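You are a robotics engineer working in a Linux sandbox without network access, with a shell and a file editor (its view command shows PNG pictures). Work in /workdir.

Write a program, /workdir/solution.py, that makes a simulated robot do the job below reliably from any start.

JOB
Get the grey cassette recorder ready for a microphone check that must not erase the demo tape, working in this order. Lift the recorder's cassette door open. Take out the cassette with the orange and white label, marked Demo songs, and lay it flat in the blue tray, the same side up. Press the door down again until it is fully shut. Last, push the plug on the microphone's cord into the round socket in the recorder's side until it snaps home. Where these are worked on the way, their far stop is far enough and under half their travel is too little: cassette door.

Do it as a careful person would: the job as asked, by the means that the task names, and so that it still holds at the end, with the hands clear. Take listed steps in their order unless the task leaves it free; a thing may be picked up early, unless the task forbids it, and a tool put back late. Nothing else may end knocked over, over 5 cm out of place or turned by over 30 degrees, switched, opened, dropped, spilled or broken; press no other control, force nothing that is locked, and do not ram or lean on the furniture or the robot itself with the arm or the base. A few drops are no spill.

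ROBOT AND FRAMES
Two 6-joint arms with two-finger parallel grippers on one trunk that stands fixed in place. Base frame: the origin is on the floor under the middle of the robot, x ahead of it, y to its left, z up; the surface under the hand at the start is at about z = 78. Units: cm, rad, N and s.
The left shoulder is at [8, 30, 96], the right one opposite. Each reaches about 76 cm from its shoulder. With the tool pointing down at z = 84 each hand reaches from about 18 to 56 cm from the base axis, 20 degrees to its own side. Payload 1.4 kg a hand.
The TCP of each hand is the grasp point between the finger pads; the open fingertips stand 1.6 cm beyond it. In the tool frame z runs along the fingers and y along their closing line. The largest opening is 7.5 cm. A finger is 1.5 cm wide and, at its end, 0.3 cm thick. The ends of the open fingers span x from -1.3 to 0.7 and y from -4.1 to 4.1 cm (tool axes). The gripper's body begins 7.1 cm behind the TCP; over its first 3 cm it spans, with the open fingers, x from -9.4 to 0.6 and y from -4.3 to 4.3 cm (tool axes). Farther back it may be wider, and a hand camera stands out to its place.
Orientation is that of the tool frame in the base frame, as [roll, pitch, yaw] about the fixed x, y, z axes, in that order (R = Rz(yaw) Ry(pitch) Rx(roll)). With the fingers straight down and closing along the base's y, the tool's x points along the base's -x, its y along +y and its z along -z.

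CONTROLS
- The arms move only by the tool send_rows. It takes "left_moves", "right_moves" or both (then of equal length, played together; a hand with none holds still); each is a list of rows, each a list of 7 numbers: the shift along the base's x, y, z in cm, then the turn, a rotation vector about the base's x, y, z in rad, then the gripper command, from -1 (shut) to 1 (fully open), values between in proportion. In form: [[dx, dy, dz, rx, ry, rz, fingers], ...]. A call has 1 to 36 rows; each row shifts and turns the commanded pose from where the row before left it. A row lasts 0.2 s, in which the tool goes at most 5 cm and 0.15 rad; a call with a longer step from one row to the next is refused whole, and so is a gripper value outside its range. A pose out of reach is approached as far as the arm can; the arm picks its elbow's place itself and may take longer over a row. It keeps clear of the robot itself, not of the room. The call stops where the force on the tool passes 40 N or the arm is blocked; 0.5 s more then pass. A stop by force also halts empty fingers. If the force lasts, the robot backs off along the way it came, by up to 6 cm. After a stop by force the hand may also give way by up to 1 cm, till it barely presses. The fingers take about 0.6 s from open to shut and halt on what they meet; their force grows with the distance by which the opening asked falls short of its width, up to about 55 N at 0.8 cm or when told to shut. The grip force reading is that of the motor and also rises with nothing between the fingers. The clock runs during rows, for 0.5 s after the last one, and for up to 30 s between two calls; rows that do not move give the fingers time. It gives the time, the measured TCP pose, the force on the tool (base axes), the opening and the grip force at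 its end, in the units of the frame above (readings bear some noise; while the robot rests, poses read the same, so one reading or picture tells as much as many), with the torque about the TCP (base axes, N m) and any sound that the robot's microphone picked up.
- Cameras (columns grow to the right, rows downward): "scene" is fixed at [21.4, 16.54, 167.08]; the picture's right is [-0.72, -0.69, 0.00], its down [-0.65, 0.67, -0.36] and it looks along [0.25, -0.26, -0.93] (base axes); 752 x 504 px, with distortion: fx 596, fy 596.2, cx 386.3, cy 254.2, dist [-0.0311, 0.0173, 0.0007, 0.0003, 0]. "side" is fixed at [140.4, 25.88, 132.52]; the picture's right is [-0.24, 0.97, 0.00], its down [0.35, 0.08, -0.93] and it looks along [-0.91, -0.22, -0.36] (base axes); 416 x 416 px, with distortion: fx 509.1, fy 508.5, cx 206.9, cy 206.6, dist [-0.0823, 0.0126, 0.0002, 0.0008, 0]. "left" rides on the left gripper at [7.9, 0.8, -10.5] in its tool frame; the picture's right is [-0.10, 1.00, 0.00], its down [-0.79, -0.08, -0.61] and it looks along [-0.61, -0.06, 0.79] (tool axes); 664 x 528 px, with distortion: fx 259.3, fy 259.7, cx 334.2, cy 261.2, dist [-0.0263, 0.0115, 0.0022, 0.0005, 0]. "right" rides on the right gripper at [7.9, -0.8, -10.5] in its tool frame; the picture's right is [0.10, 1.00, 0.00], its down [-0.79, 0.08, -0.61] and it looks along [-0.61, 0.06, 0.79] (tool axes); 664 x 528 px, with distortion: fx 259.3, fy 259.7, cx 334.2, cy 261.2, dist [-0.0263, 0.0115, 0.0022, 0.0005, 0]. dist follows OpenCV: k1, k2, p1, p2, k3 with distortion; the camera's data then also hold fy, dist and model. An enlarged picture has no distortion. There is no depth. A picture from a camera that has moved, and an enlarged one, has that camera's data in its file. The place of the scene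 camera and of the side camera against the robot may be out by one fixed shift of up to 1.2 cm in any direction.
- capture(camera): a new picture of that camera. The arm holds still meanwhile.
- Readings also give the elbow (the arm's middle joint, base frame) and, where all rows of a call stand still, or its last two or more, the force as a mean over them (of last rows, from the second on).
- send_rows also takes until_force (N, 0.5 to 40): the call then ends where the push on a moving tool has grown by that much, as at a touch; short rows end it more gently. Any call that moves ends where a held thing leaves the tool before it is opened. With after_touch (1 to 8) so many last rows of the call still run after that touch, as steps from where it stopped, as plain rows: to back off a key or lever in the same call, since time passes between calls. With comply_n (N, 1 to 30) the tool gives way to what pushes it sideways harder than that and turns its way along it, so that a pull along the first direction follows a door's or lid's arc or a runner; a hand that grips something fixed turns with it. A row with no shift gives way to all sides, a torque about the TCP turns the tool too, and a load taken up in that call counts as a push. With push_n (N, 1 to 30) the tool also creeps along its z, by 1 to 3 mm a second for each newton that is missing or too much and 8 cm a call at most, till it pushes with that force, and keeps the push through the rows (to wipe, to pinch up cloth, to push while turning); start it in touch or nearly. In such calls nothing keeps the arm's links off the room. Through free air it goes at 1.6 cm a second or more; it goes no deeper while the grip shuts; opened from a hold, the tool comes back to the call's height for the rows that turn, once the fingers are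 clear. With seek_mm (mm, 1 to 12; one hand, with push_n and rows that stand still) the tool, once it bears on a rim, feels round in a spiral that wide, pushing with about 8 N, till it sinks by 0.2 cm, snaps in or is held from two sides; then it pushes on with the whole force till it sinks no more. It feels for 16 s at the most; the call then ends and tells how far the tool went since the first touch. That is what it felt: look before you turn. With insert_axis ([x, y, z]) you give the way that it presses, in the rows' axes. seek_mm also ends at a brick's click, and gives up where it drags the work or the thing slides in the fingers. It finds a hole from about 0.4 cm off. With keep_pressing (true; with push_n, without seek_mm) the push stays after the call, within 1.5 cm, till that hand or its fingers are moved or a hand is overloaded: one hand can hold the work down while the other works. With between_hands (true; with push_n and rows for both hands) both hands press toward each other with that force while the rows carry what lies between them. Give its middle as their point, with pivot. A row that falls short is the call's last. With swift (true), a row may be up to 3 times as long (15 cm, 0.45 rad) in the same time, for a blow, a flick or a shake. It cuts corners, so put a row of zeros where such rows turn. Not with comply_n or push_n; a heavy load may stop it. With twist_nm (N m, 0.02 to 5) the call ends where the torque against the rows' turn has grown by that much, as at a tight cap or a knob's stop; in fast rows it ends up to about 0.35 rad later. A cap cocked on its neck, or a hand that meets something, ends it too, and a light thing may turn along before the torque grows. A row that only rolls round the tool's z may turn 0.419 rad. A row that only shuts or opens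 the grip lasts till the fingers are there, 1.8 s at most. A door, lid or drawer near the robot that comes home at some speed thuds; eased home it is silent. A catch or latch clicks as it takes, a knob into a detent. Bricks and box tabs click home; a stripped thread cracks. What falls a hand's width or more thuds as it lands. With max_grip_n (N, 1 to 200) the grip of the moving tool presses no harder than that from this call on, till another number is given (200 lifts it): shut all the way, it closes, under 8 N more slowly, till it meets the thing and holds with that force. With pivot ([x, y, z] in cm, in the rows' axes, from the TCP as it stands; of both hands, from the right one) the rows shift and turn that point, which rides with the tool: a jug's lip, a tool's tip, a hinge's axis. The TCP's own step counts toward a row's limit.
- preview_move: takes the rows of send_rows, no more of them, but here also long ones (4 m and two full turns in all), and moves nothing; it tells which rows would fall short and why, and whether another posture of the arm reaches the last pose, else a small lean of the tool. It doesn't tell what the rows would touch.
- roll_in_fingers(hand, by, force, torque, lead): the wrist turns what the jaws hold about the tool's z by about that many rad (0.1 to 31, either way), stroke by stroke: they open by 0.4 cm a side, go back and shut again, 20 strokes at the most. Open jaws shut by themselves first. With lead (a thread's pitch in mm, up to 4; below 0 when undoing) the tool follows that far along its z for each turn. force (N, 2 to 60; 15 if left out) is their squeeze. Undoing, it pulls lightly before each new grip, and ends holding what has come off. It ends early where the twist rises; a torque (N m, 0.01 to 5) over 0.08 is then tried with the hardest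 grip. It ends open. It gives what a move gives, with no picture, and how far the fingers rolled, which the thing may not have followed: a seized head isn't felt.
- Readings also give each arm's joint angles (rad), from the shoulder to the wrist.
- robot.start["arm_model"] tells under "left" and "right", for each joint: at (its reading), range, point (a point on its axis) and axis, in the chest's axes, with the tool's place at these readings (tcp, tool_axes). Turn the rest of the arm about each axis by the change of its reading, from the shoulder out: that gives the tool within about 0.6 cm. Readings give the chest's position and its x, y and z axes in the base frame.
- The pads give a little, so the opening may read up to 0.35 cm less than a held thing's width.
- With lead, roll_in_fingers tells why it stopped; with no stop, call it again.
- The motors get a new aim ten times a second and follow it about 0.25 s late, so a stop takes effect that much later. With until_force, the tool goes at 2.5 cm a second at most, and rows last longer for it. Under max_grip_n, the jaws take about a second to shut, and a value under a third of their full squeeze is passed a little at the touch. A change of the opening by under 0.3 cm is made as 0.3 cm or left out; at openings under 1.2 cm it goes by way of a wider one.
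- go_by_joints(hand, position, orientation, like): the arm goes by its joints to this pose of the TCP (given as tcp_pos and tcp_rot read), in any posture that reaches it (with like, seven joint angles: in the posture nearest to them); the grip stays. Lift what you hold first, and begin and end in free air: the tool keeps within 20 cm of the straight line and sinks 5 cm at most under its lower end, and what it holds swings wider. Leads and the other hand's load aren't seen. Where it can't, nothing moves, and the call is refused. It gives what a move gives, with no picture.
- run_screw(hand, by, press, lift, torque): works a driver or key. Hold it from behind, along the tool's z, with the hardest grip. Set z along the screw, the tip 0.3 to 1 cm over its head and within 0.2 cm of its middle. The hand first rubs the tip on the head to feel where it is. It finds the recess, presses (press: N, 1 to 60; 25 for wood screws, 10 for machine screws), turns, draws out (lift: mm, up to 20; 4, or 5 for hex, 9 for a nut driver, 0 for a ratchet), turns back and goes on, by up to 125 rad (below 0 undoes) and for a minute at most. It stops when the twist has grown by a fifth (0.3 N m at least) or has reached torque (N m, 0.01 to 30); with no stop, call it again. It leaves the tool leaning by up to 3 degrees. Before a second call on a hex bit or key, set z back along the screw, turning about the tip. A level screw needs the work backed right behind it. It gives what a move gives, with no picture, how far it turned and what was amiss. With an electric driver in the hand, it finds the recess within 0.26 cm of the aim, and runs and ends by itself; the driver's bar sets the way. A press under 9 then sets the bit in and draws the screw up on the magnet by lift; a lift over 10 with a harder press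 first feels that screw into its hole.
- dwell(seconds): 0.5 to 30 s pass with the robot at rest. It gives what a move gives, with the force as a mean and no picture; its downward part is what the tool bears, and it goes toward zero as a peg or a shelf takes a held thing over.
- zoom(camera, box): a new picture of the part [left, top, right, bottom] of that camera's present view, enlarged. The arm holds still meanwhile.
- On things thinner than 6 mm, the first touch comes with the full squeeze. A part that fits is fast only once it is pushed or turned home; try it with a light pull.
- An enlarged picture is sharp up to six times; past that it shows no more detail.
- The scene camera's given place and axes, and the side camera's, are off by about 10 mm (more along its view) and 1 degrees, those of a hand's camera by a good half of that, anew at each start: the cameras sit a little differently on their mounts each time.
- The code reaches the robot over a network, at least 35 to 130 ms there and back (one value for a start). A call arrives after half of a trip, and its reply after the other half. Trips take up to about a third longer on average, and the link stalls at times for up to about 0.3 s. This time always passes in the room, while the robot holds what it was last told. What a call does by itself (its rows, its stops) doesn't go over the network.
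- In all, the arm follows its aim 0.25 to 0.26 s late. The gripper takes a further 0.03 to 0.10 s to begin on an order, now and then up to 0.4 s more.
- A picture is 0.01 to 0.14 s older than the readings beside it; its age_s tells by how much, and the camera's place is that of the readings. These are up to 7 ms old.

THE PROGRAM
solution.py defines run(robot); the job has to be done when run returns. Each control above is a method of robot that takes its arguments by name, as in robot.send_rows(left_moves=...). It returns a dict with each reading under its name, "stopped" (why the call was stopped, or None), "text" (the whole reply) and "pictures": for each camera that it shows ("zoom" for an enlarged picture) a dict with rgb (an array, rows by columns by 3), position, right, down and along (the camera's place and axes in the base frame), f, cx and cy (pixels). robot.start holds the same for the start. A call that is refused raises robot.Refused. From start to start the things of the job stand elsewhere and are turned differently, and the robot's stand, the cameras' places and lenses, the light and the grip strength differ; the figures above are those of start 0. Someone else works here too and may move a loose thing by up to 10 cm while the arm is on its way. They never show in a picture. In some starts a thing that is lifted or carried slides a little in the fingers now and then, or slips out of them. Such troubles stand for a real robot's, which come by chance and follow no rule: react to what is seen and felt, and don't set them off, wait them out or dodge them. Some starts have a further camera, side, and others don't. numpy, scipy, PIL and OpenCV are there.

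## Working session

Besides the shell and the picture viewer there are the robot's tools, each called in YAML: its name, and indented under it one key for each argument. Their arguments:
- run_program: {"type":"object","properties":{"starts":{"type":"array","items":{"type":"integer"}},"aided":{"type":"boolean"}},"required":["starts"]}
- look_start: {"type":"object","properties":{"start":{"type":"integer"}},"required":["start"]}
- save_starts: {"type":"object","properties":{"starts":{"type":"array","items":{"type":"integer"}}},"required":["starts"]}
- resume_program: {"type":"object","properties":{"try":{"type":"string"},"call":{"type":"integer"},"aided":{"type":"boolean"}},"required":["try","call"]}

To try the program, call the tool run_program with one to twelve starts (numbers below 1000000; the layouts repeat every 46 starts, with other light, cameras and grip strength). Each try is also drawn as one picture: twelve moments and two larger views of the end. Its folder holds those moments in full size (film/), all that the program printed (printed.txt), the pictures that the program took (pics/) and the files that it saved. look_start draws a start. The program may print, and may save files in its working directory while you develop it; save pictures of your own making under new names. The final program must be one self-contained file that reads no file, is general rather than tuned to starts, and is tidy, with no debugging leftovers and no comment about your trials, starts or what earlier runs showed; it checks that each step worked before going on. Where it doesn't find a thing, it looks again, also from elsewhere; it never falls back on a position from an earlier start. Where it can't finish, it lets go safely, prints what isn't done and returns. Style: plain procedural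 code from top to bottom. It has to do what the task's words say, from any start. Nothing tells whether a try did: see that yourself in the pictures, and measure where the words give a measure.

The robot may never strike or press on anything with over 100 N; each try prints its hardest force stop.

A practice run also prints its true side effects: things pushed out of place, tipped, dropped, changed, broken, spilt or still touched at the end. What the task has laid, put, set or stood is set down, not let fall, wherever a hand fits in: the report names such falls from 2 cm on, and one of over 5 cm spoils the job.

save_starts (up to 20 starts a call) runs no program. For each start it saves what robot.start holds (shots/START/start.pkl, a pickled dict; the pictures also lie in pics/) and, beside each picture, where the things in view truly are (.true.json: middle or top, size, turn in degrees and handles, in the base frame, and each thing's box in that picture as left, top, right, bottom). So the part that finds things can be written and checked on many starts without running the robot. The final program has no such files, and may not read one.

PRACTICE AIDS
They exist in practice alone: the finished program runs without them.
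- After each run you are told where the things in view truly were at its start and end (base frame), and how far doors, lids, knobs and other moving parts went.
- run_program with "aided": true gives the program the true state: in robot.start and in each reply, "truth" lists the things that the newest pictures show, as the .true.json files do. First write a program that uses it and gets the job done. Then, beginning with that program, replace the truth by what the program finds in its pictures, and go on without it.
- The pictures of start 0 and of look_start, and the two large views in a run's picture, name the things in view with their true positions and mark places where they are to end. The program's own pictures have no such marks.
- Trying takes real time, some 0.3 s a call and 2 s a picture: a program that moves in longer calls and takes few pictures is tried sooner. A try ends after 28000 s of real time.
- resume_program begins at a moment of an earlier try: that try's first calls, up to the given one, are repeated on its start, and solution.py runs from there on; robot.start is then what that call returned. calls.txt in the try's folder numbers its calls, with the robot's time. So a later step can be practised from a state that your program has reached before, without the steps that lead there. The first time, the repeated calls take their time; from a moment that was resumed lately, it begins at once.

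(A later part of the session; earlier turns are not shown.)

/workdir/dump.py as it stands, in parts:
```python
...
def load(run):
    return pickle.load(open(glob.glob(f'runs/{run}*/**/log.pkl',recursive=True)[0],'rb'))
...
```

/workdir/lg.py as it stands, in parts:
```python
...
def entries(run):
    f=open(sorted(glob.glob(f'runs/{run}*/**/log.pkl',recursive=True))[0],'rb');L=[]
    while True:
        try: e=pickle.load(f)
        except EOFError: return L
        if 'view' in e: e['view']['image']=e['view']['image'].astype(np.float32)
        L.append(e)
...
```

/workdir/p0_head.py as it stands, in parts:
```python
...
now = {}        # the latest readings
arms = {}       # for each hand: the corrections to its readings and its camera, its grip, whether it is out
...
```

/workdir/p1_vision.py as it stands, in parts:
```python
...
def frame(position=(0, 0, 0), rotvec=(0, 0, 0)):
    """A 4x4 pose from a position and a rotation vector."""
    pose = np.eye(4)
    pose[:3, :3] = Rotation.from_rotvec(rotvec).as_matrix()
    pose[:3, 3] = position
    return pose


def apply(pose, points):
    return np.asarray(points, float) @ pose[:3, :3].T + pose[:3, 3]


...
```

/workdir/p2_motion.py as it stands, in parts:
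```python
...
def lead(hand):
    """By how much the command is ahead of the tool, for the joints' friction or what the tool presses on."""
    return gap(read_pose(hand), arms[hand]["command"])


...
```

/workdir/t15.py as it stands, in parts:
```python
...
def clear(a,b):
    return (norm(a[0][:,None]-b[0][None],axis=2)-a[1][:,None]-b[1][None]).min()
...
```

```bash
cd /workdir && cat p3_look.py
```

```text
# ---------------------------------------------------------------- looking

def hide(view, corners):
    """Mark what lies behind the hull of these points as not free."""
    view.setdefault("hidden", []).append(apply(inv(view["pose"]), corners))
    hull = cv2.convexHull(project(view, corners).astype(np.int32))
    cv2.fillConvexPoly(view["free"], hull, 0)
    cv2.polylines(view["free"], [hull], True, 0, 5)


def hide_hand(view):
    """Hide what the camera's own gripper and its load cover."""
    hand = view["camera"]
    finger = np.array(FINGER + [(0.9, 2.6, -6.5), (-6.0, 0, -6.5), (0.9, 0, -6.5)]) + [0, now[hand + "_width"] / 2, 0]
    body = [(x, y, -6.5) for x in (1.0, -9.4) for y in (-6, 6)] + [(1.0, -6, -14), (1.0, 6, -14)]
    for corners in (finger, finger * [1, -1, 1], body):
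        hide(view, apply(hand_pose(hand), corners))


def take_view(robot, camera):
    view = make_view(robot.capture(camera=camera)["pictures"][camera])
    view["camera"] = camera
    if camera in arms:
        view["pose"] = hand_pose(camera) @ arms[camera]["mount"] @ inv(read_pose(camera)) @ view["pose"]
        hide_hand(view)
    else:
        view["pose"] = things["scene camera"] @ view["pose"]
    return view


def enlarged(robot, view, spot, radius):
    """A sharper view of what lies within radius of the spot."""
    size = np.array(view["free"].shape[::-1])
    half = size / 2 * np.clip(2 * radius * view["f"] / norm(spot - view["pose"][:3, 3]) / size[1], 1 / 6, 0.95)
    middle = np.clip(project(view, spot), half + 1, size - half - 1)
    box = [int(value) for value in np.r_[middle - half, middle + half]]
    close = make_view(robot.zoom(camera=view["camera"], box=box)["pictures"]["zoom"])
    close.update(camera=view["camera"], pose=view["pose"])
    for corners in view.get("hidden", []):
        hide(close, apply(view["pose"], corners))
    return close


def calibrate_camera(robot, hand):
    """Find how the hand's camera sits against its open fingers."""
    for nudge in ((0, 0, 0), (4, 0, 3), (0, -np.sign(SHOULDERS[hand][1]) * 6, 0), (-6, 0, 0)):
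        shift(robot, hand, nudge)
        tool = hand_pose(hand)
        view = enlarged(robot, take_view(robot, hand), apply(tool, (0, 0, -1)), 5.0)
        view["free"][3:-3, 3:-3] = 1
        fingers = finger_outline(now[hand + "_width"])
        seen, support = fit(view, lambda *_: fingers, tool, view["pose"], (0.35, 0.35, 0.65, 0.008, 0.008, 0.008))
        note("fingers", view, seen, support)
        if support > 0.65:
            arms[hand]["mount"] = inv(seen) @ tool @ arms[hand]["mount"]
            return
    raise Unfinished(f"the {hand} camera doesn't make out its fingers")


def levelled(pose, z):
    return frame((pose[0, 3], pose[1, 3], z), (0, 0, yaw_of(pose)))


def recorder_model():
    return RECORDER + DOOR * int(door_is_shut())


def look_out(robot, hand, offset):
    """A view from high above, towards a place at this offset from the recorder."""
    middle = things["recorder"][:3, 3] if "recorder" in things else WORK_AREA
    way = middle[:2] + offset - SHOULDERS[hand][:2]
    spot = SHOULDERS[hand][:2] + way / norm(way) * np.clip(norm(way) - 10, 28, 50)
    reach_out(robot, hand, tool_pose((*spot, DESK + 17), np.arctan2(way[1], way[0]), radians(30)), OPENING)
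    return look(robot, hand) if "recorder" in things else take_view(robot, hand)


def lookouts(robot):
    """Views of the desk: from above with the arms aside, then from the hands at several places."""
    go_home(robot)
    yield take_view(robot, "scene")
    for hand, offset in (("left", (0, -2)), ("right", (-12, -12)), ("right", (0, -26)), ("right", (0, -2)),
                         ("left", (-16, 0)), ("left", (-12, -12))):
        yield look_out(robot, hand, offset)


def survey_recorder(robot):
    """Find the recorder. Seen from above, it also tells the scene camera's true height and tilt."""
    things.pop("recorder", None)
    for view in lookouts(robot):
        pose, support = find_recorder(view)
        if support > 0.25:
            view = enlarged(robot, view, apply(pose, (0, 0, 5)), 16)
            pose, support = fit(view, recorder_model(), pose, pose, (0.6, 0.6, 0.7, 0.012, 0.012, 0.06))
            note("recorder", view, pose, support)
        if support > 0.4:
            things["recorder"] = levelled(pose, DESK)
            if view["camera"] == "scene":
                things["scene camera"] = things["recorder"] @ inv(pose) @ things["scene camera"]
            return
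    raise Unfinished("the recorder is nowhere to be seen")


def look(robot, hand, doubt=1.0):
    """A view from the hand's camera, which also tells from the recorder where the hand truly is."""
    view = take_view(robot, hand)
    slack = np.repeat([doubt if arms[hand]["placed"] else 1.7, 0.04 * doubt], 3)
    seen, support = fit(view, recorder_model(), things["recorder"], frame(hand_pose(hand)[:3, 3]), slack)
    note("look", view, seen, support, gap(hand_pose(hand), things["recorder"] @ inv(seen) @ hand_pose(hand)))
    view["placed"] = support > SURE["recorder"]
    if view["placed"]:
        correct_hand(hand, view, things["recorder"] @ inv(seen))
        arms[hand]["placed"] = True
    return view


def recognise(robot, view, name):
    """Look for a thing in a view, first where it was last seen. Tells whether it is found, and else forgets it."""
    pose, support = things.pop(name, None), 0.0
    loose = 0.0 if name == "plug" else 0.4 if view.get("placed") else 1.0
    slack = np.array([1.0, 1.0, loose, 0.04 * loose, 0.04 * loose, 0.07])
    if pose is not None:
        pose, support = fit(view, MODELS[name], pose, pose, slack, search=1000)
    if support < SURE[name] + 0.1:
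        pose, support = max((pose, support), FINDERS[name](view), key=lambda result: result[1])
    if support > 0.25:
        view = enlarged(robot, view, pose[:3, 3], 7.5)
        pose, support = fit(view, MODELS[name], pose, pose, slack * [0.3, 0.3, 1, 1, 1, 0.5], search=400)
    note(name, view, pose, support)
    if support > SURE[name]:
        things[name] = pose
    return name in things


def seek(robot, name):
    """Tells whether a thing's place is known, after looking for it from one place after another if need be."""
    return name in things or any(recognise(robot, view, name) for view in lookouts(robot))


def locate(robot, name):
    if not seek(robot, name):
        raise Unfinished(f"the {name} is nowhere to be seen")


def sight(robot, hand, name):
    """From well above a thing, see where it lies now. Tells whether that is about where it was thought to be."""
    expected = things[name]
    if not recognise(robot, look(robot, hand), name):
        return False
    change = gap(expected, things[name])
    return norm(change[:3]) < 2.0 and norm(change[3:]) < 0.2


def home_in(robot, hand, name, view=None):
    """From close by, correct the hand's place against a thing. Tells whether the thing is still there."""
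    view = view or take_view(robot, hand)
    slack = (0.35, 0.35, 0, 0, 0, 0.02) if name == "plug" else (0.35, 0.35, 0.3, 0.012, 0.012, 0.02)
    seen, support = fit(view, MODELS[name], things[name], things[name], slack, search=1000)
    note(name + " near", view, seen, support, gap(seen, things[name]))
    if support < SURE[name] - (0.15 if name == "plug" else 0.05):
        return False
    correct_hand(hand, view, things[name] @ inv(seen))
    return True


def free_spots(view):
    """Places on the bare desk that take the cassette and the fingers, each with its room to spare."""
    grid = np.stack(np.meshgrid(np.arange(25, 75, 0.25), np.arange(-35, 35, 0.25), DESK, indexing="ij"), -1)[:, :, 0]
    image = sample(view["image"], project(view, grid)) + 8
    grey = image.mean(2)
    warmth = cv2.GaussianBlur((image[..., 0] - image[..., 2]) / grey, (0, 0), 1)
    wood = warmth > 0.45 * np.median(warmth[warmth > 0.25])
    wood &= grey > 0.45 * cv2.morphologyEx(grey, cv2.MORPH_CLOSE, np.ones((9, 9)))
    fits = cv2.erode(wood.astype(np.uint8), np.ones((41, 33)), borderValue=0)
    room = cv2.distanceTransform(fits, cv2.DIST_L2, 3)[::2, ::2] / 4
    return grid[::2, ::2][room > 0], room[room > 0]
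```

```bash
cd /workdir && cat p1_vision.py; cat lg.py sm.py ed.py t26.py
```

```text
# ---------------------------------------------------------------- poses

def frame(position=(0, 0, 0), rotvec=(0, 0, 0)):
    """A 4x4 pose from a position and a rotation vector."""
    pose = np.eye(4)
    pose[:3, :3] = Rotation.from_rotvec(rotvec).as_matrix()
    pose[:3, 3] = position
    return pose


def apply(pose, points):
    return np.asarray(points, float) @ pose[:3, :3].T + pose[:3, 3]


def yaw_of(pose):
    return np.arctan2(pose[1, 0], pose[0, 0])


def wrap(angle, period=2 * np.pi):
    return (angle + period / 2) % period - period / 2


def varied(pose, pivot, twists):
    """The pose moved by each twist (shift, then turn), given in the frame pivot."""
    moves = np.tile(np.eye(4), (len(twists), 1, 1))
    moves[:, :3, :3] = Rotation.from_rotvec(twists[:, 3:]).as_matrix()
    moves[:, :3, 3] = twists[:, :3]
    return pivot @ moves @ inv(pivot) @ pose


# ---------------------------------------------------------------- fitting models to pictures

def make_view(picture):
    """An undistorted picture with its camera's pose."""
    f, centre = picture["f"], np.array([picture["cx"], picture["cy"]])
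    image = np.ascontiguousarray(picture["rgb"])
    if picture.get("dist") is not None:
        lens = np.array([[f, 0, centre[0]], [0, picture.get("fy", f), centre[1]], [0, 0, 1]])
        square = lens.copy()
        square[1, 1] = f
        image = cv2.undistort(image, lens, np.array(picture["dist"], float), None, square)
    pose = np.eye(4)
    axes = np.column_stack([picture["right"], picture["down"], picture["along"]])
    pose[:3, :3] = Rotation.from_matrix(axes).as_matrix()
    pose[:3, 3] = picture["position"]
    free = np.zeros(image.shape[:2], np.uint8)
    free[3:-3, 3:-3] = 1
    return {"image": image.astype(np.float32), "f": f, "centre": centre, "pose": pose, "free": free}


def project(view, points):
    local = (points - view["pose"][:3, 3]) @ view["pose"][:3, :3]
    return view["centre"] + view["f"] * local[..., :2] / np.maximum(local[..., 2:], 0.5)


def on_level(view, pixels, z):
    """Where the rays through these pixels meet the height z."""
    rays = np.c_[(pixels - view["centre"]) / view["f"], np.ones(len(pixels))] @ view["pose"][:3, :3].T
    eye = view["pose"][:3, 3]
    return eye + rays * (z - eye[2]) / np.minimum(rays[:, 2:], -1e-6)


def sample(image, pixels):
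    pixels = np.asarray(pixels, np.float32)
    return cv2.remap(image, pixels[..., 0], pixels[..., 1], cv2.INTER_LINEAR)


def outline(view, parts, pose, spacing=5.0):
    """Points on the visible outlines of a model's parts, in the model's frame:
    their places, directions along the outline and the tints expected inside."""
    eye = apply(inv(pose), view["pose"][:3, 3])
    points, tangents, tints, owners = [], [], [], []
    for index, (middle, half, radius, tint) in enumerate(parts):
        if tint is None:
            continue
        middle, half = np.array(middle, float), np.array(half, float)
        for axis in range(3):
            a, b = (axis + 1) % 3, (axis + 2) % 3
            for sign_a, sign_b in ((1, 1), (1, -1), (-1, 1), (-1, -1)):
                sees_a = sign_a * (eye[a] - middle[a]) > half[a]
                sees_b = sign_b * (eye[b] - middle[b]) > half[b]
                if sees_a == sees_b or half[axis] == 0:
                    continue
                side = np.zeros(3)
                side[[a, b]] = sign_a, sign_b
                along, centre = np.eye(3)[axis], middle + side * half
                outward = np.cross(along, centre - eye)
                length = 2 * half[axis] * view["f"] * norm(outward) / norm(centre - eye) ** 2
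                count = int(min(length / spacing + 0.5, 60))
                if outward @ side < 0:
                    along, outward = -along, -outward
                steps = ((np.arange(count) + 0.5) / max(count, 1) * 2 - 1) * half[axis]
                points.append(centre + radius * outward / norm(outward) + steps[:, None] * along)
                tangents += [along] * count
                tints += [tint] * count
                owners += [index] * count
    if not owners:
        return np.zeros((0, 3)), np.zeros((0, 3)), np.zeros((0, 3))
    points, owners = np.vstack(points), np.array(owners)
    middles = np.array([part[0] for part in parts], float)
    halves = np.array([np.add(part[1], 0.8 * part[2]) for part in parts])
    rays = (eye - points)[:, None] + 1e-9
    first = (middles - halves - points[:, None]) / rays
    second = (middles + halves - points[:, None]) / rays
    enter = np.maximum(np.minimum(first, second).max(2), 0)
    leave = np.minimum(np.maximum(first, second).min(2), 1)
    hidden = (leave - enter) * norm(rays, axis=2) > 0.25
    hidden[np.arange(len(points)), owners] = False
    shown = ~hidden.any(1)
    return points[shown], np.array(tangents)[shown], np.array(tints, float)[shown]


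def rod_outline(view, rods, pose):
    """The outline of rods that lie along the model's x axis, in the form that outline gives."""
    eye = apply(inv(pose), view["pose"][:3, 3])
    axis = np.array([1.0, 0, 0])
    toward = np.array([0, eye[1], eye[2]]) / norm(eye[1:])
    aside = np.cross(axis, toward)
    points, outwards, tangents, tints = [], [], [], []
    for start, end, radius, tint, ends in rods:
        for side in (aside, -aside):
            for x in np.arange(start + 0.15, end - 0.1, 0.15):
                points.append(x * axis + radius * side)
                outwards.append(side)
                tangents.append(axis)
        for sign in ends:
            x = end if sign > 0 else start
            rim = -toward if sign * (eye[0] - x) > 0 else toward
            for angle in (-0.9, -0.7, 0.7, 0.9) if radius > 0.5 else (-0.6, -0.3, 0, 0.3, 0.6):
                points.append(x * axis + radius * (np.cos(angle) * rim + np.sin(angle) * aside))
                outwards.append(sign * axis)
                tangents.append(np.cos(angle) * aside - np.sin(angle) * rim)
        tints += [tint] * (len(points) - len(tints))
    points, tangents = np.array(points), np.array(tangents)
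    flip = np.sign((np.cross(tangents, points - eye) * outwards).sum(1))
    return points, tangents * flip[:, None], np.array(tints)


def plug_outline(view, pose):
    return rod_outline(view, PLUG, pose)


def pin_outline(view, pose):
    return rod_outline(view, PIN, pose)


def socket_outline(*_):
    """The dark hole and the bright six-sided nut around it, in the recorder's frame."""
    angles = radians(np.arange(5, 360, 10))
    flats = angles - wrap(angles, np.pi / 3)
    radii = np.r_[np.full(36, 0.3), 0.52 / np.cos(angles - flats)]
    angles, facing = np.r_[angles, angles], np.r_[angles, flats]
    points = SOCKET + radii[:, None] * np.c_[np.zeros(72), np.cos(angles), np.sin(angles)]
    return points, np.c_[np.zeros(72), -np.sin(facing), np.cos(facing)], np.repeat([DARK, LIGHT], 36, axis=0)


def finger_outline(width):
    """The outline of both fingers at this opening, in the tool frame."""
    points, tangents = [], []
    for side in (1, -1):
        line = (np.array(FINGER) + [0, width / 2, 0]) * [1, side, 1]
        for a, b, count in zip(line[:-1], line[1:], FINGER_POINTS):
            points += list(a + (b - a) * (np.arange(count)[:, None] + 0.5) / count)
            tangents += [side * (b - a) / norm(b - a)] * count
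    return np.array(points), np.array(tangents), np.tile(DARK, (len(points), 1))


def edge_pixels(view, edges, poses):
    """Pixels and outward unit normals of outline points under one pose or many."""
    points, tangents, _ = edges
    turn = np.swapaxes(poses[..., :3, :3], -1, -2)
    world = points @ turn + poses[..., None, :3, 3]
    pixels = project(view, world)
    along = project(view, world + 0.01 * tangents @ turn) - pixels
    along /= norm(along, axis=-1, keepdims=True) + 1e-12
    return pixels, np.stack([along[..., 1], -along[..., 0]], -1)


def rate_poses(view, edges, poses, blur):
    """How well the picture's edges, blurred, agree with the outline under each pose."""
    key = ("slopes", blur)
    if key not in view:
        soft = cv2.GaussianBlur(view["image"], (0, 0), blur)
        scale = blur * view["free"][..., None] / (soft.mean(2, keepdims=True) + 15)
        view[key] = [np.gradient(soft, axis=axis).astype(np.float32) * scale.astype(np.float32) for axis in (1, 0)]
    tints = edges[2]
    pixels, normals = edge_pixels(view, edges, poses)
    across = [(sample(slope, pixels) * tints).sum(-1) for slope in view[key]]
    inward = -(across[0] * normals[..., 0] + across[1] * normals[..., 1])
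    sideways = np.abs(across[0] * normals[..., 1] - across[1] * normals[..., 0])
    return np.tanh((inward - sideways).clip(0) / 0.12).mean(-1)


def match_edges(view, edges, pose, reach):
    """For each outline point, the offset to the best edge along its normal, and that edge's strength."""
    tints = edges[2]
    pixels, normals = edge_pixels(view, edges, pose)
    if "linear" not in view:
        view["linear"] = cv2.GaussianBlur(view["image"] ** 2, (0, 0), 0.7)
    offsets = np.arange(-reach - 2, reach + 2.1, 0.5)
    line = pixels[:, None] + offsets[:, None] * normals[:, None]
    along = normals[:, None, ::-1] * [1.5, -1.5]
    light = sum(sample(view["linear"], line + k * along) for k in (-1, 0, 1)) / 3
    profile = (light * tints[:, None]).sum(-1)
    slope = profile[:, :-4] - profile[:, 4:]
    level = np.sqrt(light[:, :-4].mean(-1) + light[:, 4:].mean(-1))
    inner = (slope / (level + 20) ** 2)[:, 1:-1]
    offsets = offsets[2:-2]
    peaks = (slope[:, 1:-1] >= slope[:, :-2]) & (slope[:, 1:-1] > slope[:, 2:]) & (np.abs(offsets[1:-1]) <= reach)
    merit = peaks * np.tanh(inner / 0.3) * np.exp(-0.5 * (offsets[1:-1] / reach) ** 2)
    best, row = merit.argmax(1) + 1, np.arange(len(pixels))
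    before, peak, after = slope[row, best - 1], slope[row, best], slope[row, best + 1]
    offset = offsets[best] + 0.25 * (after - before) / np.maximum(2 * peak - before - after, 1e-6)
    free = sample(view["free"], pixels[None])[0] > 0
    strength = np.where(merit.max(1) > 0.03, np.tanh(inner[row, best - 1] / 0.1), 0) * free
    return np.where(strength > 0, offset, 0), strength, free


def outline_slopes(view, edges, pose, pivot, twist):
    """How far each outline point moves across the outline per unit of each twist."""
    steps = np.vstack([np.zeros(6), 1e-4 * np.eye(6)])
    pixels, normals = edge_pixels(view, edges, varied(pose, pivot, twist + steps))
    return ((pixels[1:] - pixels[0]) * normals[0]).sum(-1).T / 1e-4


def refine(view, shape, pose, pivot, slack, twist, reaches=(6, 4, 3, 2, 2, 2)):
    """Pull the outline onto the picture's edges. Returns the twist, the summed
    support of the outline's points and their number in view."""
    slack = np.asarray(slack, float)
    support, count = 0.0, 0
    for reach in reaches:
        here = varied(pose, pivot, twist[None])[0]
        edges = shape(view, here)
        if len(edges[0]) < 6:
            return twist, 0.0, 0
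        offset, strength, free = match_edges(view, edges, here, reach)
        jacobian = outline_slopes(view, edges, pose, pivot, twist) * slack
        current = twist / np.where(slack > 0, slack, np.inf)
        change = np.zeros(6)
        for _ in range(4):
            rest = offset - jacobian @ change
            weight = strength / (1 + (rest / (0.35 * reach)) ** 2) / 4
            change = np.linalg.solve((jacobian.T * weight) @ jacobian + np.eye(6),
                                     (jacobian.T * weight) @ offset - current)
        twist = twist + change * slack
        support, count = (strength * np.exp(-0.5 * rest ** 2)).sum(), free.sum()
    return twist, support, count


def distinct(points, spacing, count):
    """The indices of the first points that keep this spacing from one another."""
    left, chosen = np.ones(len(points), bool), []
    while left.any() and len(chosen) < count:
        chosen.append(left.argmax())
        left &= norm(points - points[chosen[-1]], axis=1) > spacing
    return chosen


def fit(view, model, pose, pivot, slack, search=3000):
    """The pose of a model near a guess. slack is the guess's spread in the six twists
    about pivot. Returns the pose and the share of its outline that was found."""
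    slack = np.asarray(slack, float)
    shape = model if callable(model) else lambda view, at: outline(view, model, at)
    starts = [np.zeros(6)]
    edges = shape(view, pose)
    random = np.random.default_rng(0)
    near = np.abs(edge_pixels(view, edges, pose)[0] - np.array(view["free"].shape[::-1]) / 2).max(1) < 400
    some = random.permutation(np.flatnonzero(near))[:200]
    if search and len(some) > 6:
        edges = [column[some] for column in edges]
        slopes = outline_slopes(view, edges, pose, pivot, np.zeros(6)) * slack
        stiffness = slopes.T @ slopes / len(slopes)
        measure = np.linalg.cholesky(stiffness + 1e-6 * np.eye(6))
        twists = 1.2 * random.normal(size=(4 * search, 6))
        coarse = [blur for blur in (12, 8, 6, 4) if blur < max(np.sqrt(np.trace(stiffness)) / 5, 5)]
        for blur, count in [(blur, 40) for blur in coarse] + [(3, 30), (3, 20), (2, 15), (2, 10), (1.5, 8)]:
            rating = np.concatenate([rate_poses(view, edges, varied(pose, pivot, batch * slack), blur)
                                     for batch in np.array_split(twists, len(twists) // 400 + 1)])
            twists = twists[np.argsort(0.001 * (twists ** 2).sum(1) - rating)]
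            best = twists[distinct(twists @ measure, 0.9 * blur, count)]
            spread = inv(stiffness / (0.55 * blur) ** 2 + 2 * np.eye(6))
            noise = random.multivariate_normal(np.zeros(6), spread, search) * random.uniform(0.3, 1.2, (search, 1))
            twists = np.vstack([best, best[np.arange(search) % len(best)] + noise])
        starts += list(best * slack)
    results = [refine(view, shape, pose, pivot, slack, start) for start in starts]
    twist, support, count = max(results, key=lambda r: r[1] / (r[2] + 30) - 0.002 * norm(r[0] / (slack + 1e-9)) ** 2)
    return varied(pose, pivot, twist[None])[0], support / (count + 10)


def blobs(view, mask, z, smallest, largest):
    """Middles, at height z, of the mask's patches whose area (cm2) is in range, largest first."""
    _, _, stats, middles = cv2.connectedComponentsWithStats(mask.astype(np.uint8))
    spots = on_level(view, middles[1:], z)
    areas = stats[1:, cv2.CC_STAT_AREA] * (norm(spots - view["pose"][:3, 3], axis=1) / view["f"]) ** 2
    return [spots[i] for i in np.argsort(-areas) if smallest < areas[i] < largest]


def best_fit(view, model, spots, anchor, spread):
    """The best level pose of a model, turned any way, whose anchor point lies near one of the spots."""
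    best = None, 0.0
    for spot in spots:
        pose, _ = fit(view, model, frame(spot - anchor), frame(spot), (spread, spread, 0, 0, 0, 3.0), search=2000)
        found = fit(view, model, pose, pose, (0.5, 0.5, 0.5, 0.01, 0.01, 0.05), search=200)
        best = max(best, found, key=lambda result: result[1])
        if best[1] > 0.62:
            break
    return best


def colours(view):
    """Red, green and blue, each relative to the picture's brightness around it."""
    soft = cv2.GaussianBlur(view["image"], (0, 0), 1.0) + 8
    return np.moveaxis(soft / soft.mean(2, keepdims=True), 2, 0)


def find_recorder(view):
    red, green, blue = colours(view)
    keys = blobs(view, (red - green > 0.4) & (green - blue < 0.35 * (red - green)), DESK + 5.6, 0.8, 12)
    return best_fit(view, RECORDER + DOOR, keys[:8], np.array([-5.1, -10.54, 5.6]), 0.4)


def door_pose(angle):
    """The pose of the door's model when it stands open by angle."""
    return things["recorder"] @ frame(HINGE, (-angle, 0, 0)) @ frame(-np.array(HINGE))


def door_is_shut():
    return things["door"] < radians(2.5)


def find_door_angle(views):
    """The door's angle on which all views agree best."""
    angles = radians(np.arange(0, 103))
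    support = np.zeros((len(views), len(angles)))
    for (row, view), (column, angle) in product(enumerate(views), enumerate(angles)):
        edges = outline(view, DOOR, door_pose(angle))
        offset, strength, free = match_edges(view, edges, door_pose(angle), 4)
        support[row, column] = (strength * np.exp(-0.5 * (offset / 2) ** 2)).sum() / (free.sum() + 30)
    support = (gaussian_filter1d(support, 1.2) + 0.05).prod(0)
    note("angle", None, None, support.max(), int(support.argmax()))
    return angles[support.argmax()]


def surface_height(spots):
    """The height of what a thing would rest on at these spots."""
    x, y, _ = apply(inv(things["recorder"]), spots).T
    on_door = door_is_shut() & (abs(x) < 6) & (-7.2 < y) & (y < 2.6)
    return DESK + 5.0 * ((abs(x) < 7.5) & (abs(y) < 12.5)) + on_door


def find_cassette(view):
    """The label has an orange band with a dark window in it, and a white strip beside it."""
    red, green, _ = colours(view)
    layers = np.dstack([red - green, np.log(cv2.GaussianBlur(view["image"].mean(2), (0, 0), 1.0) + 10)])
    spots = WORK_AREA + np.mgrid[-28:35:0.4, -38:38:0.4, 0:1].reshape(3, -1).T
    spots[:, 2] = surface_height(spots) + 0.45
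    band = [(x, y, 0.45) for x in (-3.2, 3.2) for y in (-0.5, 0.85)]
    marks = np.array(band + [(x, 2.1, 0.45) for x in (-3.5, -2, 2, 3.5)] + [(-0.9, 0.2, 0.45), (0.9, 0.2, 0.45)])
    turns, ratings = [frame(rotvec=(0, 0, yaw)) for yaw in radians(np.arange(0, 360, 8))], []
    for turn in turns:
        redness, light = sample(layers, project(view, spots[:, None] + apply(turn, marks))).T
        orange = np.sort(redness[:4], 0)[:2].mean(0) - np.maximum(redness[4:8].max(0), redness[8:].mean(0))
        ratings.append(np.minimum(2 * orange, light[4:8].min(0) - light[8:].max(0)))
    order = np.argsort(-np.max(ratings, 0))[:400]
    guesses = [frame(spots[i]) @ turns[np.argmax(ratings, 0)[i]] for i in order[distinct(spots[order], 2.0, 4)]]
    fits = [fit(view, CASSETTE, pose, pose, (0.5, 0.4, 0.4, 0.02, 0.02, 0.1), search=400) for pose in guesses]
    return max(fits, key=lambda result: result[1])


def find_tray(view):
    red, _, blue = colours(view)
    size = max(3, int(view["f"] / 60) | 1)
    spots = []
    for blueness in (0.15, 0.0):
        mask = cv2.morphologyEx((blue - red > blueness).astype(np.uint8), cv2.MORPH_OPEN, np.ones((size, size)))
        spots += blobs(view, mask, DESK + 1, 20, 160)[:4]
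    return best_fit(view, TRAY, spots, np.array([0, 0, 1.0]), 1.5)


def find_plug(view):
    """The plug is a dark barrel with wood on both sides and a bright grey pin at one end."""
    grey = view["image"].mean(2)
    red, _, blue = colours(view)
    scale = view["f"] / max(1.1 * (view["pose"][2, 3] - DESK), 20)
    disc = lambda size: cv2.getStructuringElement(cv2.MORPH_ELLIPSE, (int(size * scale) | 1,) * 2)
    dark = np.log((cv2.morphologyEx(grey, cv2.MORPH_CLOSE, disc(2.5)) + 10) / (cv2.dilate(grey, disc(0.5)) + 10))
    dark = cv2.GaussianBlur(dark.clip(0), (0, 0), 0.8 * scale)
    peaks = (dark == cv2.dilate(dark, disc(1.0))) & (dark > 0.1) & (view["free"] > 0)
    spots = on_level(view, np.argwhere(peaks)[:, ::-1], DESK + 0.6)
    turns = np.array([frame(rotvec=(0, 0, yaw)) @ frame((x, y, 0)) for yaw in np.arange(0, 6.28, 0.06)
                      for x in (-0.4, 0.1, 0.6) for y in (-0.2, 0, 0.2)])
    lines = [((-1.3, 0), (1.3, 0)), ((2.4, 0), (3.7, 0)), ((-1.5, 1.3), (3.5, 1.1)), ((-1.5, -1.3), (3.5, -1.1))]
    points = np.c_[np.vstack([np.linspace(*line, 8) for line in lines]), np.zeros(32)]
    points = points @ np.swapaxes(turns[:, :3, :3], 1, 2) + turns[:, None, :3, 3]
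    layers, guesses = np.dstack([np.log(grey + 10), red - blue]), []
    for spot in spots[norm(spots - WORK_AREA, axis=1) < 40]:
        values = sample(layers, project(view, spot + points)).reshape(-1, 4, 8, 2).mean(2)
        light, warmth = values[..., 0], values[..., 1]
        rating = np.minimum(light[:, 1:].min(1) - light[:, 0], 2 * (warmth[:, 2:].min(1) - warmth[:, :2].max(1)))
        guesses.append((rating.max(), frame(spot) @ turns[rating.argmax()]))
    guesses = sorted((guess for guess in guesses if guess[0] > 0.1), key=lambda guess: -guess[0])[:3]
    fits = [fit(view, plug_outline, pose, pose, (0.4, 0.2, 0, 0, 0, 0.08), search=200) for _, pose in guesses]
    return max(fits, key=lambda result: result[1], default=(None, 0.0))


MODELS = {"cassette": CASSETTE, "tray": TRAY, "plug": plug_outline}
FINDERS = {"cassette": find_cassette, "tray": find_tray, "plug": find_plug}
from dev import *
def entries(run):
    f=open(sorted(glob.glob(f'runs/{run}*/**/log.pkl',recursive=True))[0],'rb');L=[]
    while True:
        try: e=pickle.load(f)
        except EOFError: return L
        if 'view' in e: e['view']['image']=e['view']['image'].astype(np.float32)
        L.append(e)
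def fm(x):
    if isinstance(x,np.ndarray) and x.shape==(6,): return f'{x[:3]} {np.degrees(x[3:]).round(1)}'
    if isinstance(x,np.ndarray) and x.shape==(4,4): return f'{x[:3,3]} y{np.degrees(yaw_of(x)):.1f}'
    if isinstance(x,(float,np.floating)): return f'{x:.2f}'
    if isinstance(x,dict) and 'trace' in x: return x['by']+(' '+' '.join(f'{m*100:.0f}/{f:.0f}' for a,m,f in x['trace']) if '-t' in sys.argv else '')
    return str(x)
def line(i,e):
    n=e['now'];h=e.get('view',{}).get('camera','')
    fs=' '.join(f"{k[0]}:{n[k+'_width']:.2f}{n[k+'_contact_force']}" for k in('left','right') if '-f' in sys.argv)
    return f"{i} t{n['t']} {e['tag']} {h} "+' '.join(fm(x) for x in (e['pose'],e['support'],*e['more']) if x is not None)+f" {fs} {n.get('stopped') or ''}"
def picture(i,e):
    v=e['view'];t=e['tag'].split()[0];P=e['pose'];it=[]
    M={'cassette':CASSETTE,'tray':TRAY,'plug':plug_outline,'look':RECORDER+DOOR,'recorder':RECORDER+DOOR,'door':DOOR,'socket':socket_outline,'pin':plug_outline}
    if P is not None and '-n' not in sys.argv:
        if t in M: it=[(M[t],P,(0,255,0))]
        if t=='fingers': it=[(lambda *_:finger_outline(e['now'][v['camera']+'_width']),P,(0,255,0))]
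    if '-n' in sys.argv: v['free'][:]=1
    return draw(v,it,text=f"{i} {e['tag']}")
if __name__=='__main__':
    L=entries(sys.argv[1]);a=[x for x in sys.argv[2:] if x[0]!='-']
    if not a or ':' in a[0]:
        lo,hi=[int(x) if x else None for x in (a[0] if a else ':').split(':')]
        for i,e in list(enumerate(L))[lo:hi]: print(line(i,e))
    else: grid([picture(int(i),L[int(i)]) for i in a],2,'v/d.png')
from lg import *
import os
for d in sorted(glob.glob(f'runs/{sys.argv[1]}*')):
    L=entries(os.path.basename(d)+'/..'*0) if False else None
    f=open(d+'/log.pkl','rb');L=[]
    while True:
        try: L.append(pickle.load(f))
        except EOFError: break
    o=[];low={}
    for i,e in enumerate(L):
        t=e['tag'];m=e['more']
        if t.startswith('STEP'): o.append(f'|{i}:'+t.split()[1])
        elif t=='MISS': o.append(f'{i}:MISS{m[0][0]}{norm(m[1][:3]):.1f}')
        elif t=='TEXT':
            s=e['now'].get('heard') or m[0][:60]
            o.append(f'{i}:{s}'+(str(np.round(e['now']['left_contact_force']).astype(int)) if s=='snap' else ''))
        elif t=='angle': o.append(f'door{m[0]}')
        elif t=='plan': o.append(f'{m[0]}{m[1] and round(m[1])}')
        elif t=='seat': o.append('seat'+str(m[0].round(2)))
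        elif t=='pressing': o.append(f"press{e['now']['right_contact_force'][2]:.0f}N")
        elif t=='in tray' and norm(m[0][:3])<3: o.append('tray'+str(m[0][:3].round(1)))
        elif t=='cassette held' and (norm(m[0][:3])>.3 or norm(m[0][3:])>.05): o.append(f'{i}:SLID{fm(m[0])}')
        elif t.upper()==t or t.startswith('!'): o.append(f'{i}:{t}')
        if e['support'] is not None and t!='angle':
            k=t+('@s' if e.get('view',{}).get('camera')=='scene' else '')
            low[k]=min(low.get(k,(9,0)),(round(float(e['support']),2),i))
    print(os.path.basename(d),' '.join(o),open(d+'/printed.txt').read().strip()[-200:])
    if '-s' in sys.argv: print('    ',' '.join(f'{k}={v[0]}({v[1]})' for k,v in low.items()))
def sub(f,a,b):
    s=open(f).read();assert s.count(a)==1,(f,a,s.count(a));open(f,'w').write(s.replace(a,b))
def cut(f,start,end,new):
    s=open(f).read();i=s.index(start);j=s.index(end,i+1) if end else len(s);open(f,'w').write(s[:i]+new+s[j:])
from lg import *
import kin
rows=[]
for run in sys.argv[1:]:
  for d in sorted(glob.glob(f'runs/{run}*')):
    L=entries(d[5:])
    k=[i for i,e in enumerate(L) if e['tag']=='pressing']
    if not k: continue
    for i,e in enumerate(L):
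        if i>k[0] and e['tag']=='creep' and e['more'][1][0]>2:
            now.clear();now.update(e['now']);arms.clear();arms.update(e['arms']);things.clear();things.update(e['things'])
            F=np.array(now['left_contact_force']);T=np.array(now['left_torque'])
            pin=apply(things['recorder'],np.add(SOCKET,(1.2,0,0)))
            r=(hand_pose('left')[:3,3]-pin)/100
            print(d[5:],i,F.round(),T,'about pin',(T+np.cross(r,F)).round(2),hand_pose('left')[:3,2].round(2),now.get('heard'))
```

```bash
cd /workdir && cat kin.py | head -50; ls runs | tail -15; python3 - <<'E'
import pickle
s=pickle.load(open('shots/20/start.pkl','rb'))
print(s['arm_model']['left'])
E
```

```text
import numpy as np
from scipy.spatial.transform import Rotation as Ro
SH={'left':30.,'right':-30.}
L1=26.4;L2=np.hypot(24.5,6);A2=np.arctan2(6,24.5)
def ik(hand,p,R):
    """returns (q, margin_cm of stretch)"""
    w5=np.array(p)-16.63*R[:,2]-4.4*R[:,0]
    yaw=np.arctan2(w5[1]-SH[hand],w5[0]-6)
    Rz=Ro.from_euler('z',yaw).as_matrix()
    M=Rz.T@R; z=M[:,2]
    side=np.arcsin(np.clip(z[1],-1,1)); pitch=np.arctan2(-z[2],z[0])
    B=Ro.from_euler('y',pitch).as_matrix()@Ro.from_euler('z',side).as_matrix()
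    x=B.T@M[:,0]; roll=np.arctan2(x[1],-x[2])
    r=np.hypot(w5[0]-6,w5[1]-SH[hand])-2-7.4*np.cos(pitch); h=w5[2]-96+7.4*np.sin(pitch)
    D=np.hypot(r,h); c=np.clip((D*D-L1*L1-L2*L2)/(2*L1*L2),-1,1); e=np.arccos(c)
    q2=np.arctan2(r,h)-np.arctan2(L2*np.sin(e),L1+L2*np.cos(e)); q3=e+A2
    q4=pitch-q2-(q3-np.pi/2)
    return np.array([yaw,q2,q3,q4,side,roll]),L1+L2-D
def tool(head,tilt,side=0):
    """head: heading of lean; tilt from vertical about closing line; side: about heading"""
    R0=np.array([[-1,0,0],[0,1,0],[0,0,-1.]])
    return Ro.from_euler('z',head).as_matrix()@Ro.from_euler('x',side).as_matrix()@Ro.from_euler('y',-tilt).as_matrix()@R0
def ok(hand,p,R,m=1.0):
    q,s=ik(hand,p,R)
    return s>m and abs(q[3])<1.5 and abs(q[4])<1.5 and abs(q[5])<2.0 and q[2]<3.0
if __name__=='__main__':
    print(ik('left',[39.71,29.76,88.54],tool(0,0)))
    from summ import things
    for s in range(36):
        T={t['name']:t for t in things(s)}
        out=f'{s:2d}'
        for n,z in(('cassette tape',85.8),('blue battery tray',80)):
            c=T[n]['centre'];yaw=T[n]['yaw']
            out+=f' | {c[0]:.0f},{c[1]:.0f} {(yaw+90)%180-90:4.0f}'
            for h in SH:
                best=None
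                for tilt in range(0,76,5):
                    for hd in(yaw,yaw+180):
                        a=np.radians(hd)
                        p=np.array([c[0],c[1],z])-(2.0 if n[0]=='c' else 2.0)*np.array([np.cos(a),np.sin(a),0])*(tilt>0)
                        if best is None and ok(h,p,tool(a,np.radians(tilt))): best=(tilt,int((hd+180)%360-180))
                out+=f' {h[0]}:{str(best):11s}'
        print(out)
028_start21
029_start18
030_start18
031_start14
031_start18
031_start19
031_start20
032_start20
033_start20
034_start20
035_start20
036_start20
037_start20
038_start20
039_start20
{'at': [-0.00454, 0.46426, 0.0, 1.62001, 1.07303, 1.5619, -0.00541], 'range': [[-2.58309, 3.01942], [-1.53589, 2.05949], [0.0, 0.0], [0.03491, 3.05433], [-1.53589, 1.53589], [0.03491, 3.10669], [-2.05949, 2.05949]], 'point': [[6.0, 30.0, -4.09], [8.0, 30.01, 0.0], [8.0, 30.01, 0.0], [19.82, 30.06, 23.6], [44.11, 30.17, 16.8], [47.94, 30.19, 9.34], [43.94, 30.14, 5.87]], 'axis': [[0.0, 0.0, -1.0], [-0.0045, 1.0, 0.0], [0.0, 0.0, 0.0], [-0.0045, 1.0, 0.0], [-0.0045, 1.0, 0.0], [0.9999, 0.0045, -0.0157], [0.0157, 0.009, 0.9998]], 'slides': [False, False, False, False, False, False, False], 'tcp': [39.33, 30.02, -7.16], 'tool_axes': [[-0.9999, 0.001, 0.0157], [0.0009, 1.0, -0.0091], [-0.0157, -0.009, -0.9998]]}
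```

```bash
cd /workdir && cat > t32.py <<'E'
from lg import *
import pickle
am=pickle.load(open('shots/20/start.pkl','rb'))['arm_model']
def fk(h,q):
    m=am[h];T=np.eye(4);ax=[];pt=[]
    for i in range(7):
        if i==2: continue
        a=np.array(m['axis'][i]);p=np.array(m['point'][i])+[0,0,96]
        ax.append(T[:3,:3]@a);pt.append(apply(T,p))
        T=T@frame(p,a*(q[i]-m['at'][i]))@frame(-p)
    tcp=apply(T,np.array(m['tcp'])+[0,0,96])
    J=np.array([np.r_[np.cross(a,tcp-p),a] for a,p in zip(ax,pt)]).T
    return tcp,J
if __name__=='__main__':
  X=[];Y=[]
  for d in sorted(glob.glob('runs/031*')):
    for e in entries(d[5:]):
        if e['tag'] not in('creep','pressing') or e['now']['stopped']: continue
        now.clear();now.update(e['now']);arms.clear();arms.update(e['arms'])
        for h in arms:
            tcp,J=fk(h,now[h+'_joint angles'])
            dq=np.linalg.solve(J,lead(h))
            W=np.r_[np.array(now[h+'_contact_force'])/100,now[h+'_torque']]
            X.append(dq);Y.append(-J.T@W)
  X=np.array(X);Y=np.array(Y)
  for j in range(6):
    k=(X[:,j]@Y[:,j])/(X[:,j]@X[:,j]);print(j,round(k,1),'res',np.std(Y[:,j]-k*X[:,j]).round(2),'sd',np.std(Y[:,j]).round(2),'median|tau|',np.median(abs(Y[:,j])).round(2))
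E
python3 t32.py
```

```text
0 21.5 res 0.54 sd 0.58 median|tau| 0.23
1 49.0 res 1.66 sd 1.8 median|tau| 0.44
2 15.8 res 1.25 sd 1.47 median|tau| 0.85
3 5.2 res 0.77 sd 0.85 median|tau| 0.46
4 9.2 res 0.3 sd 0.4 median|tau| 0.12
5 1.2 res 0.09 sd 0.1 median|tau| 0.05
```

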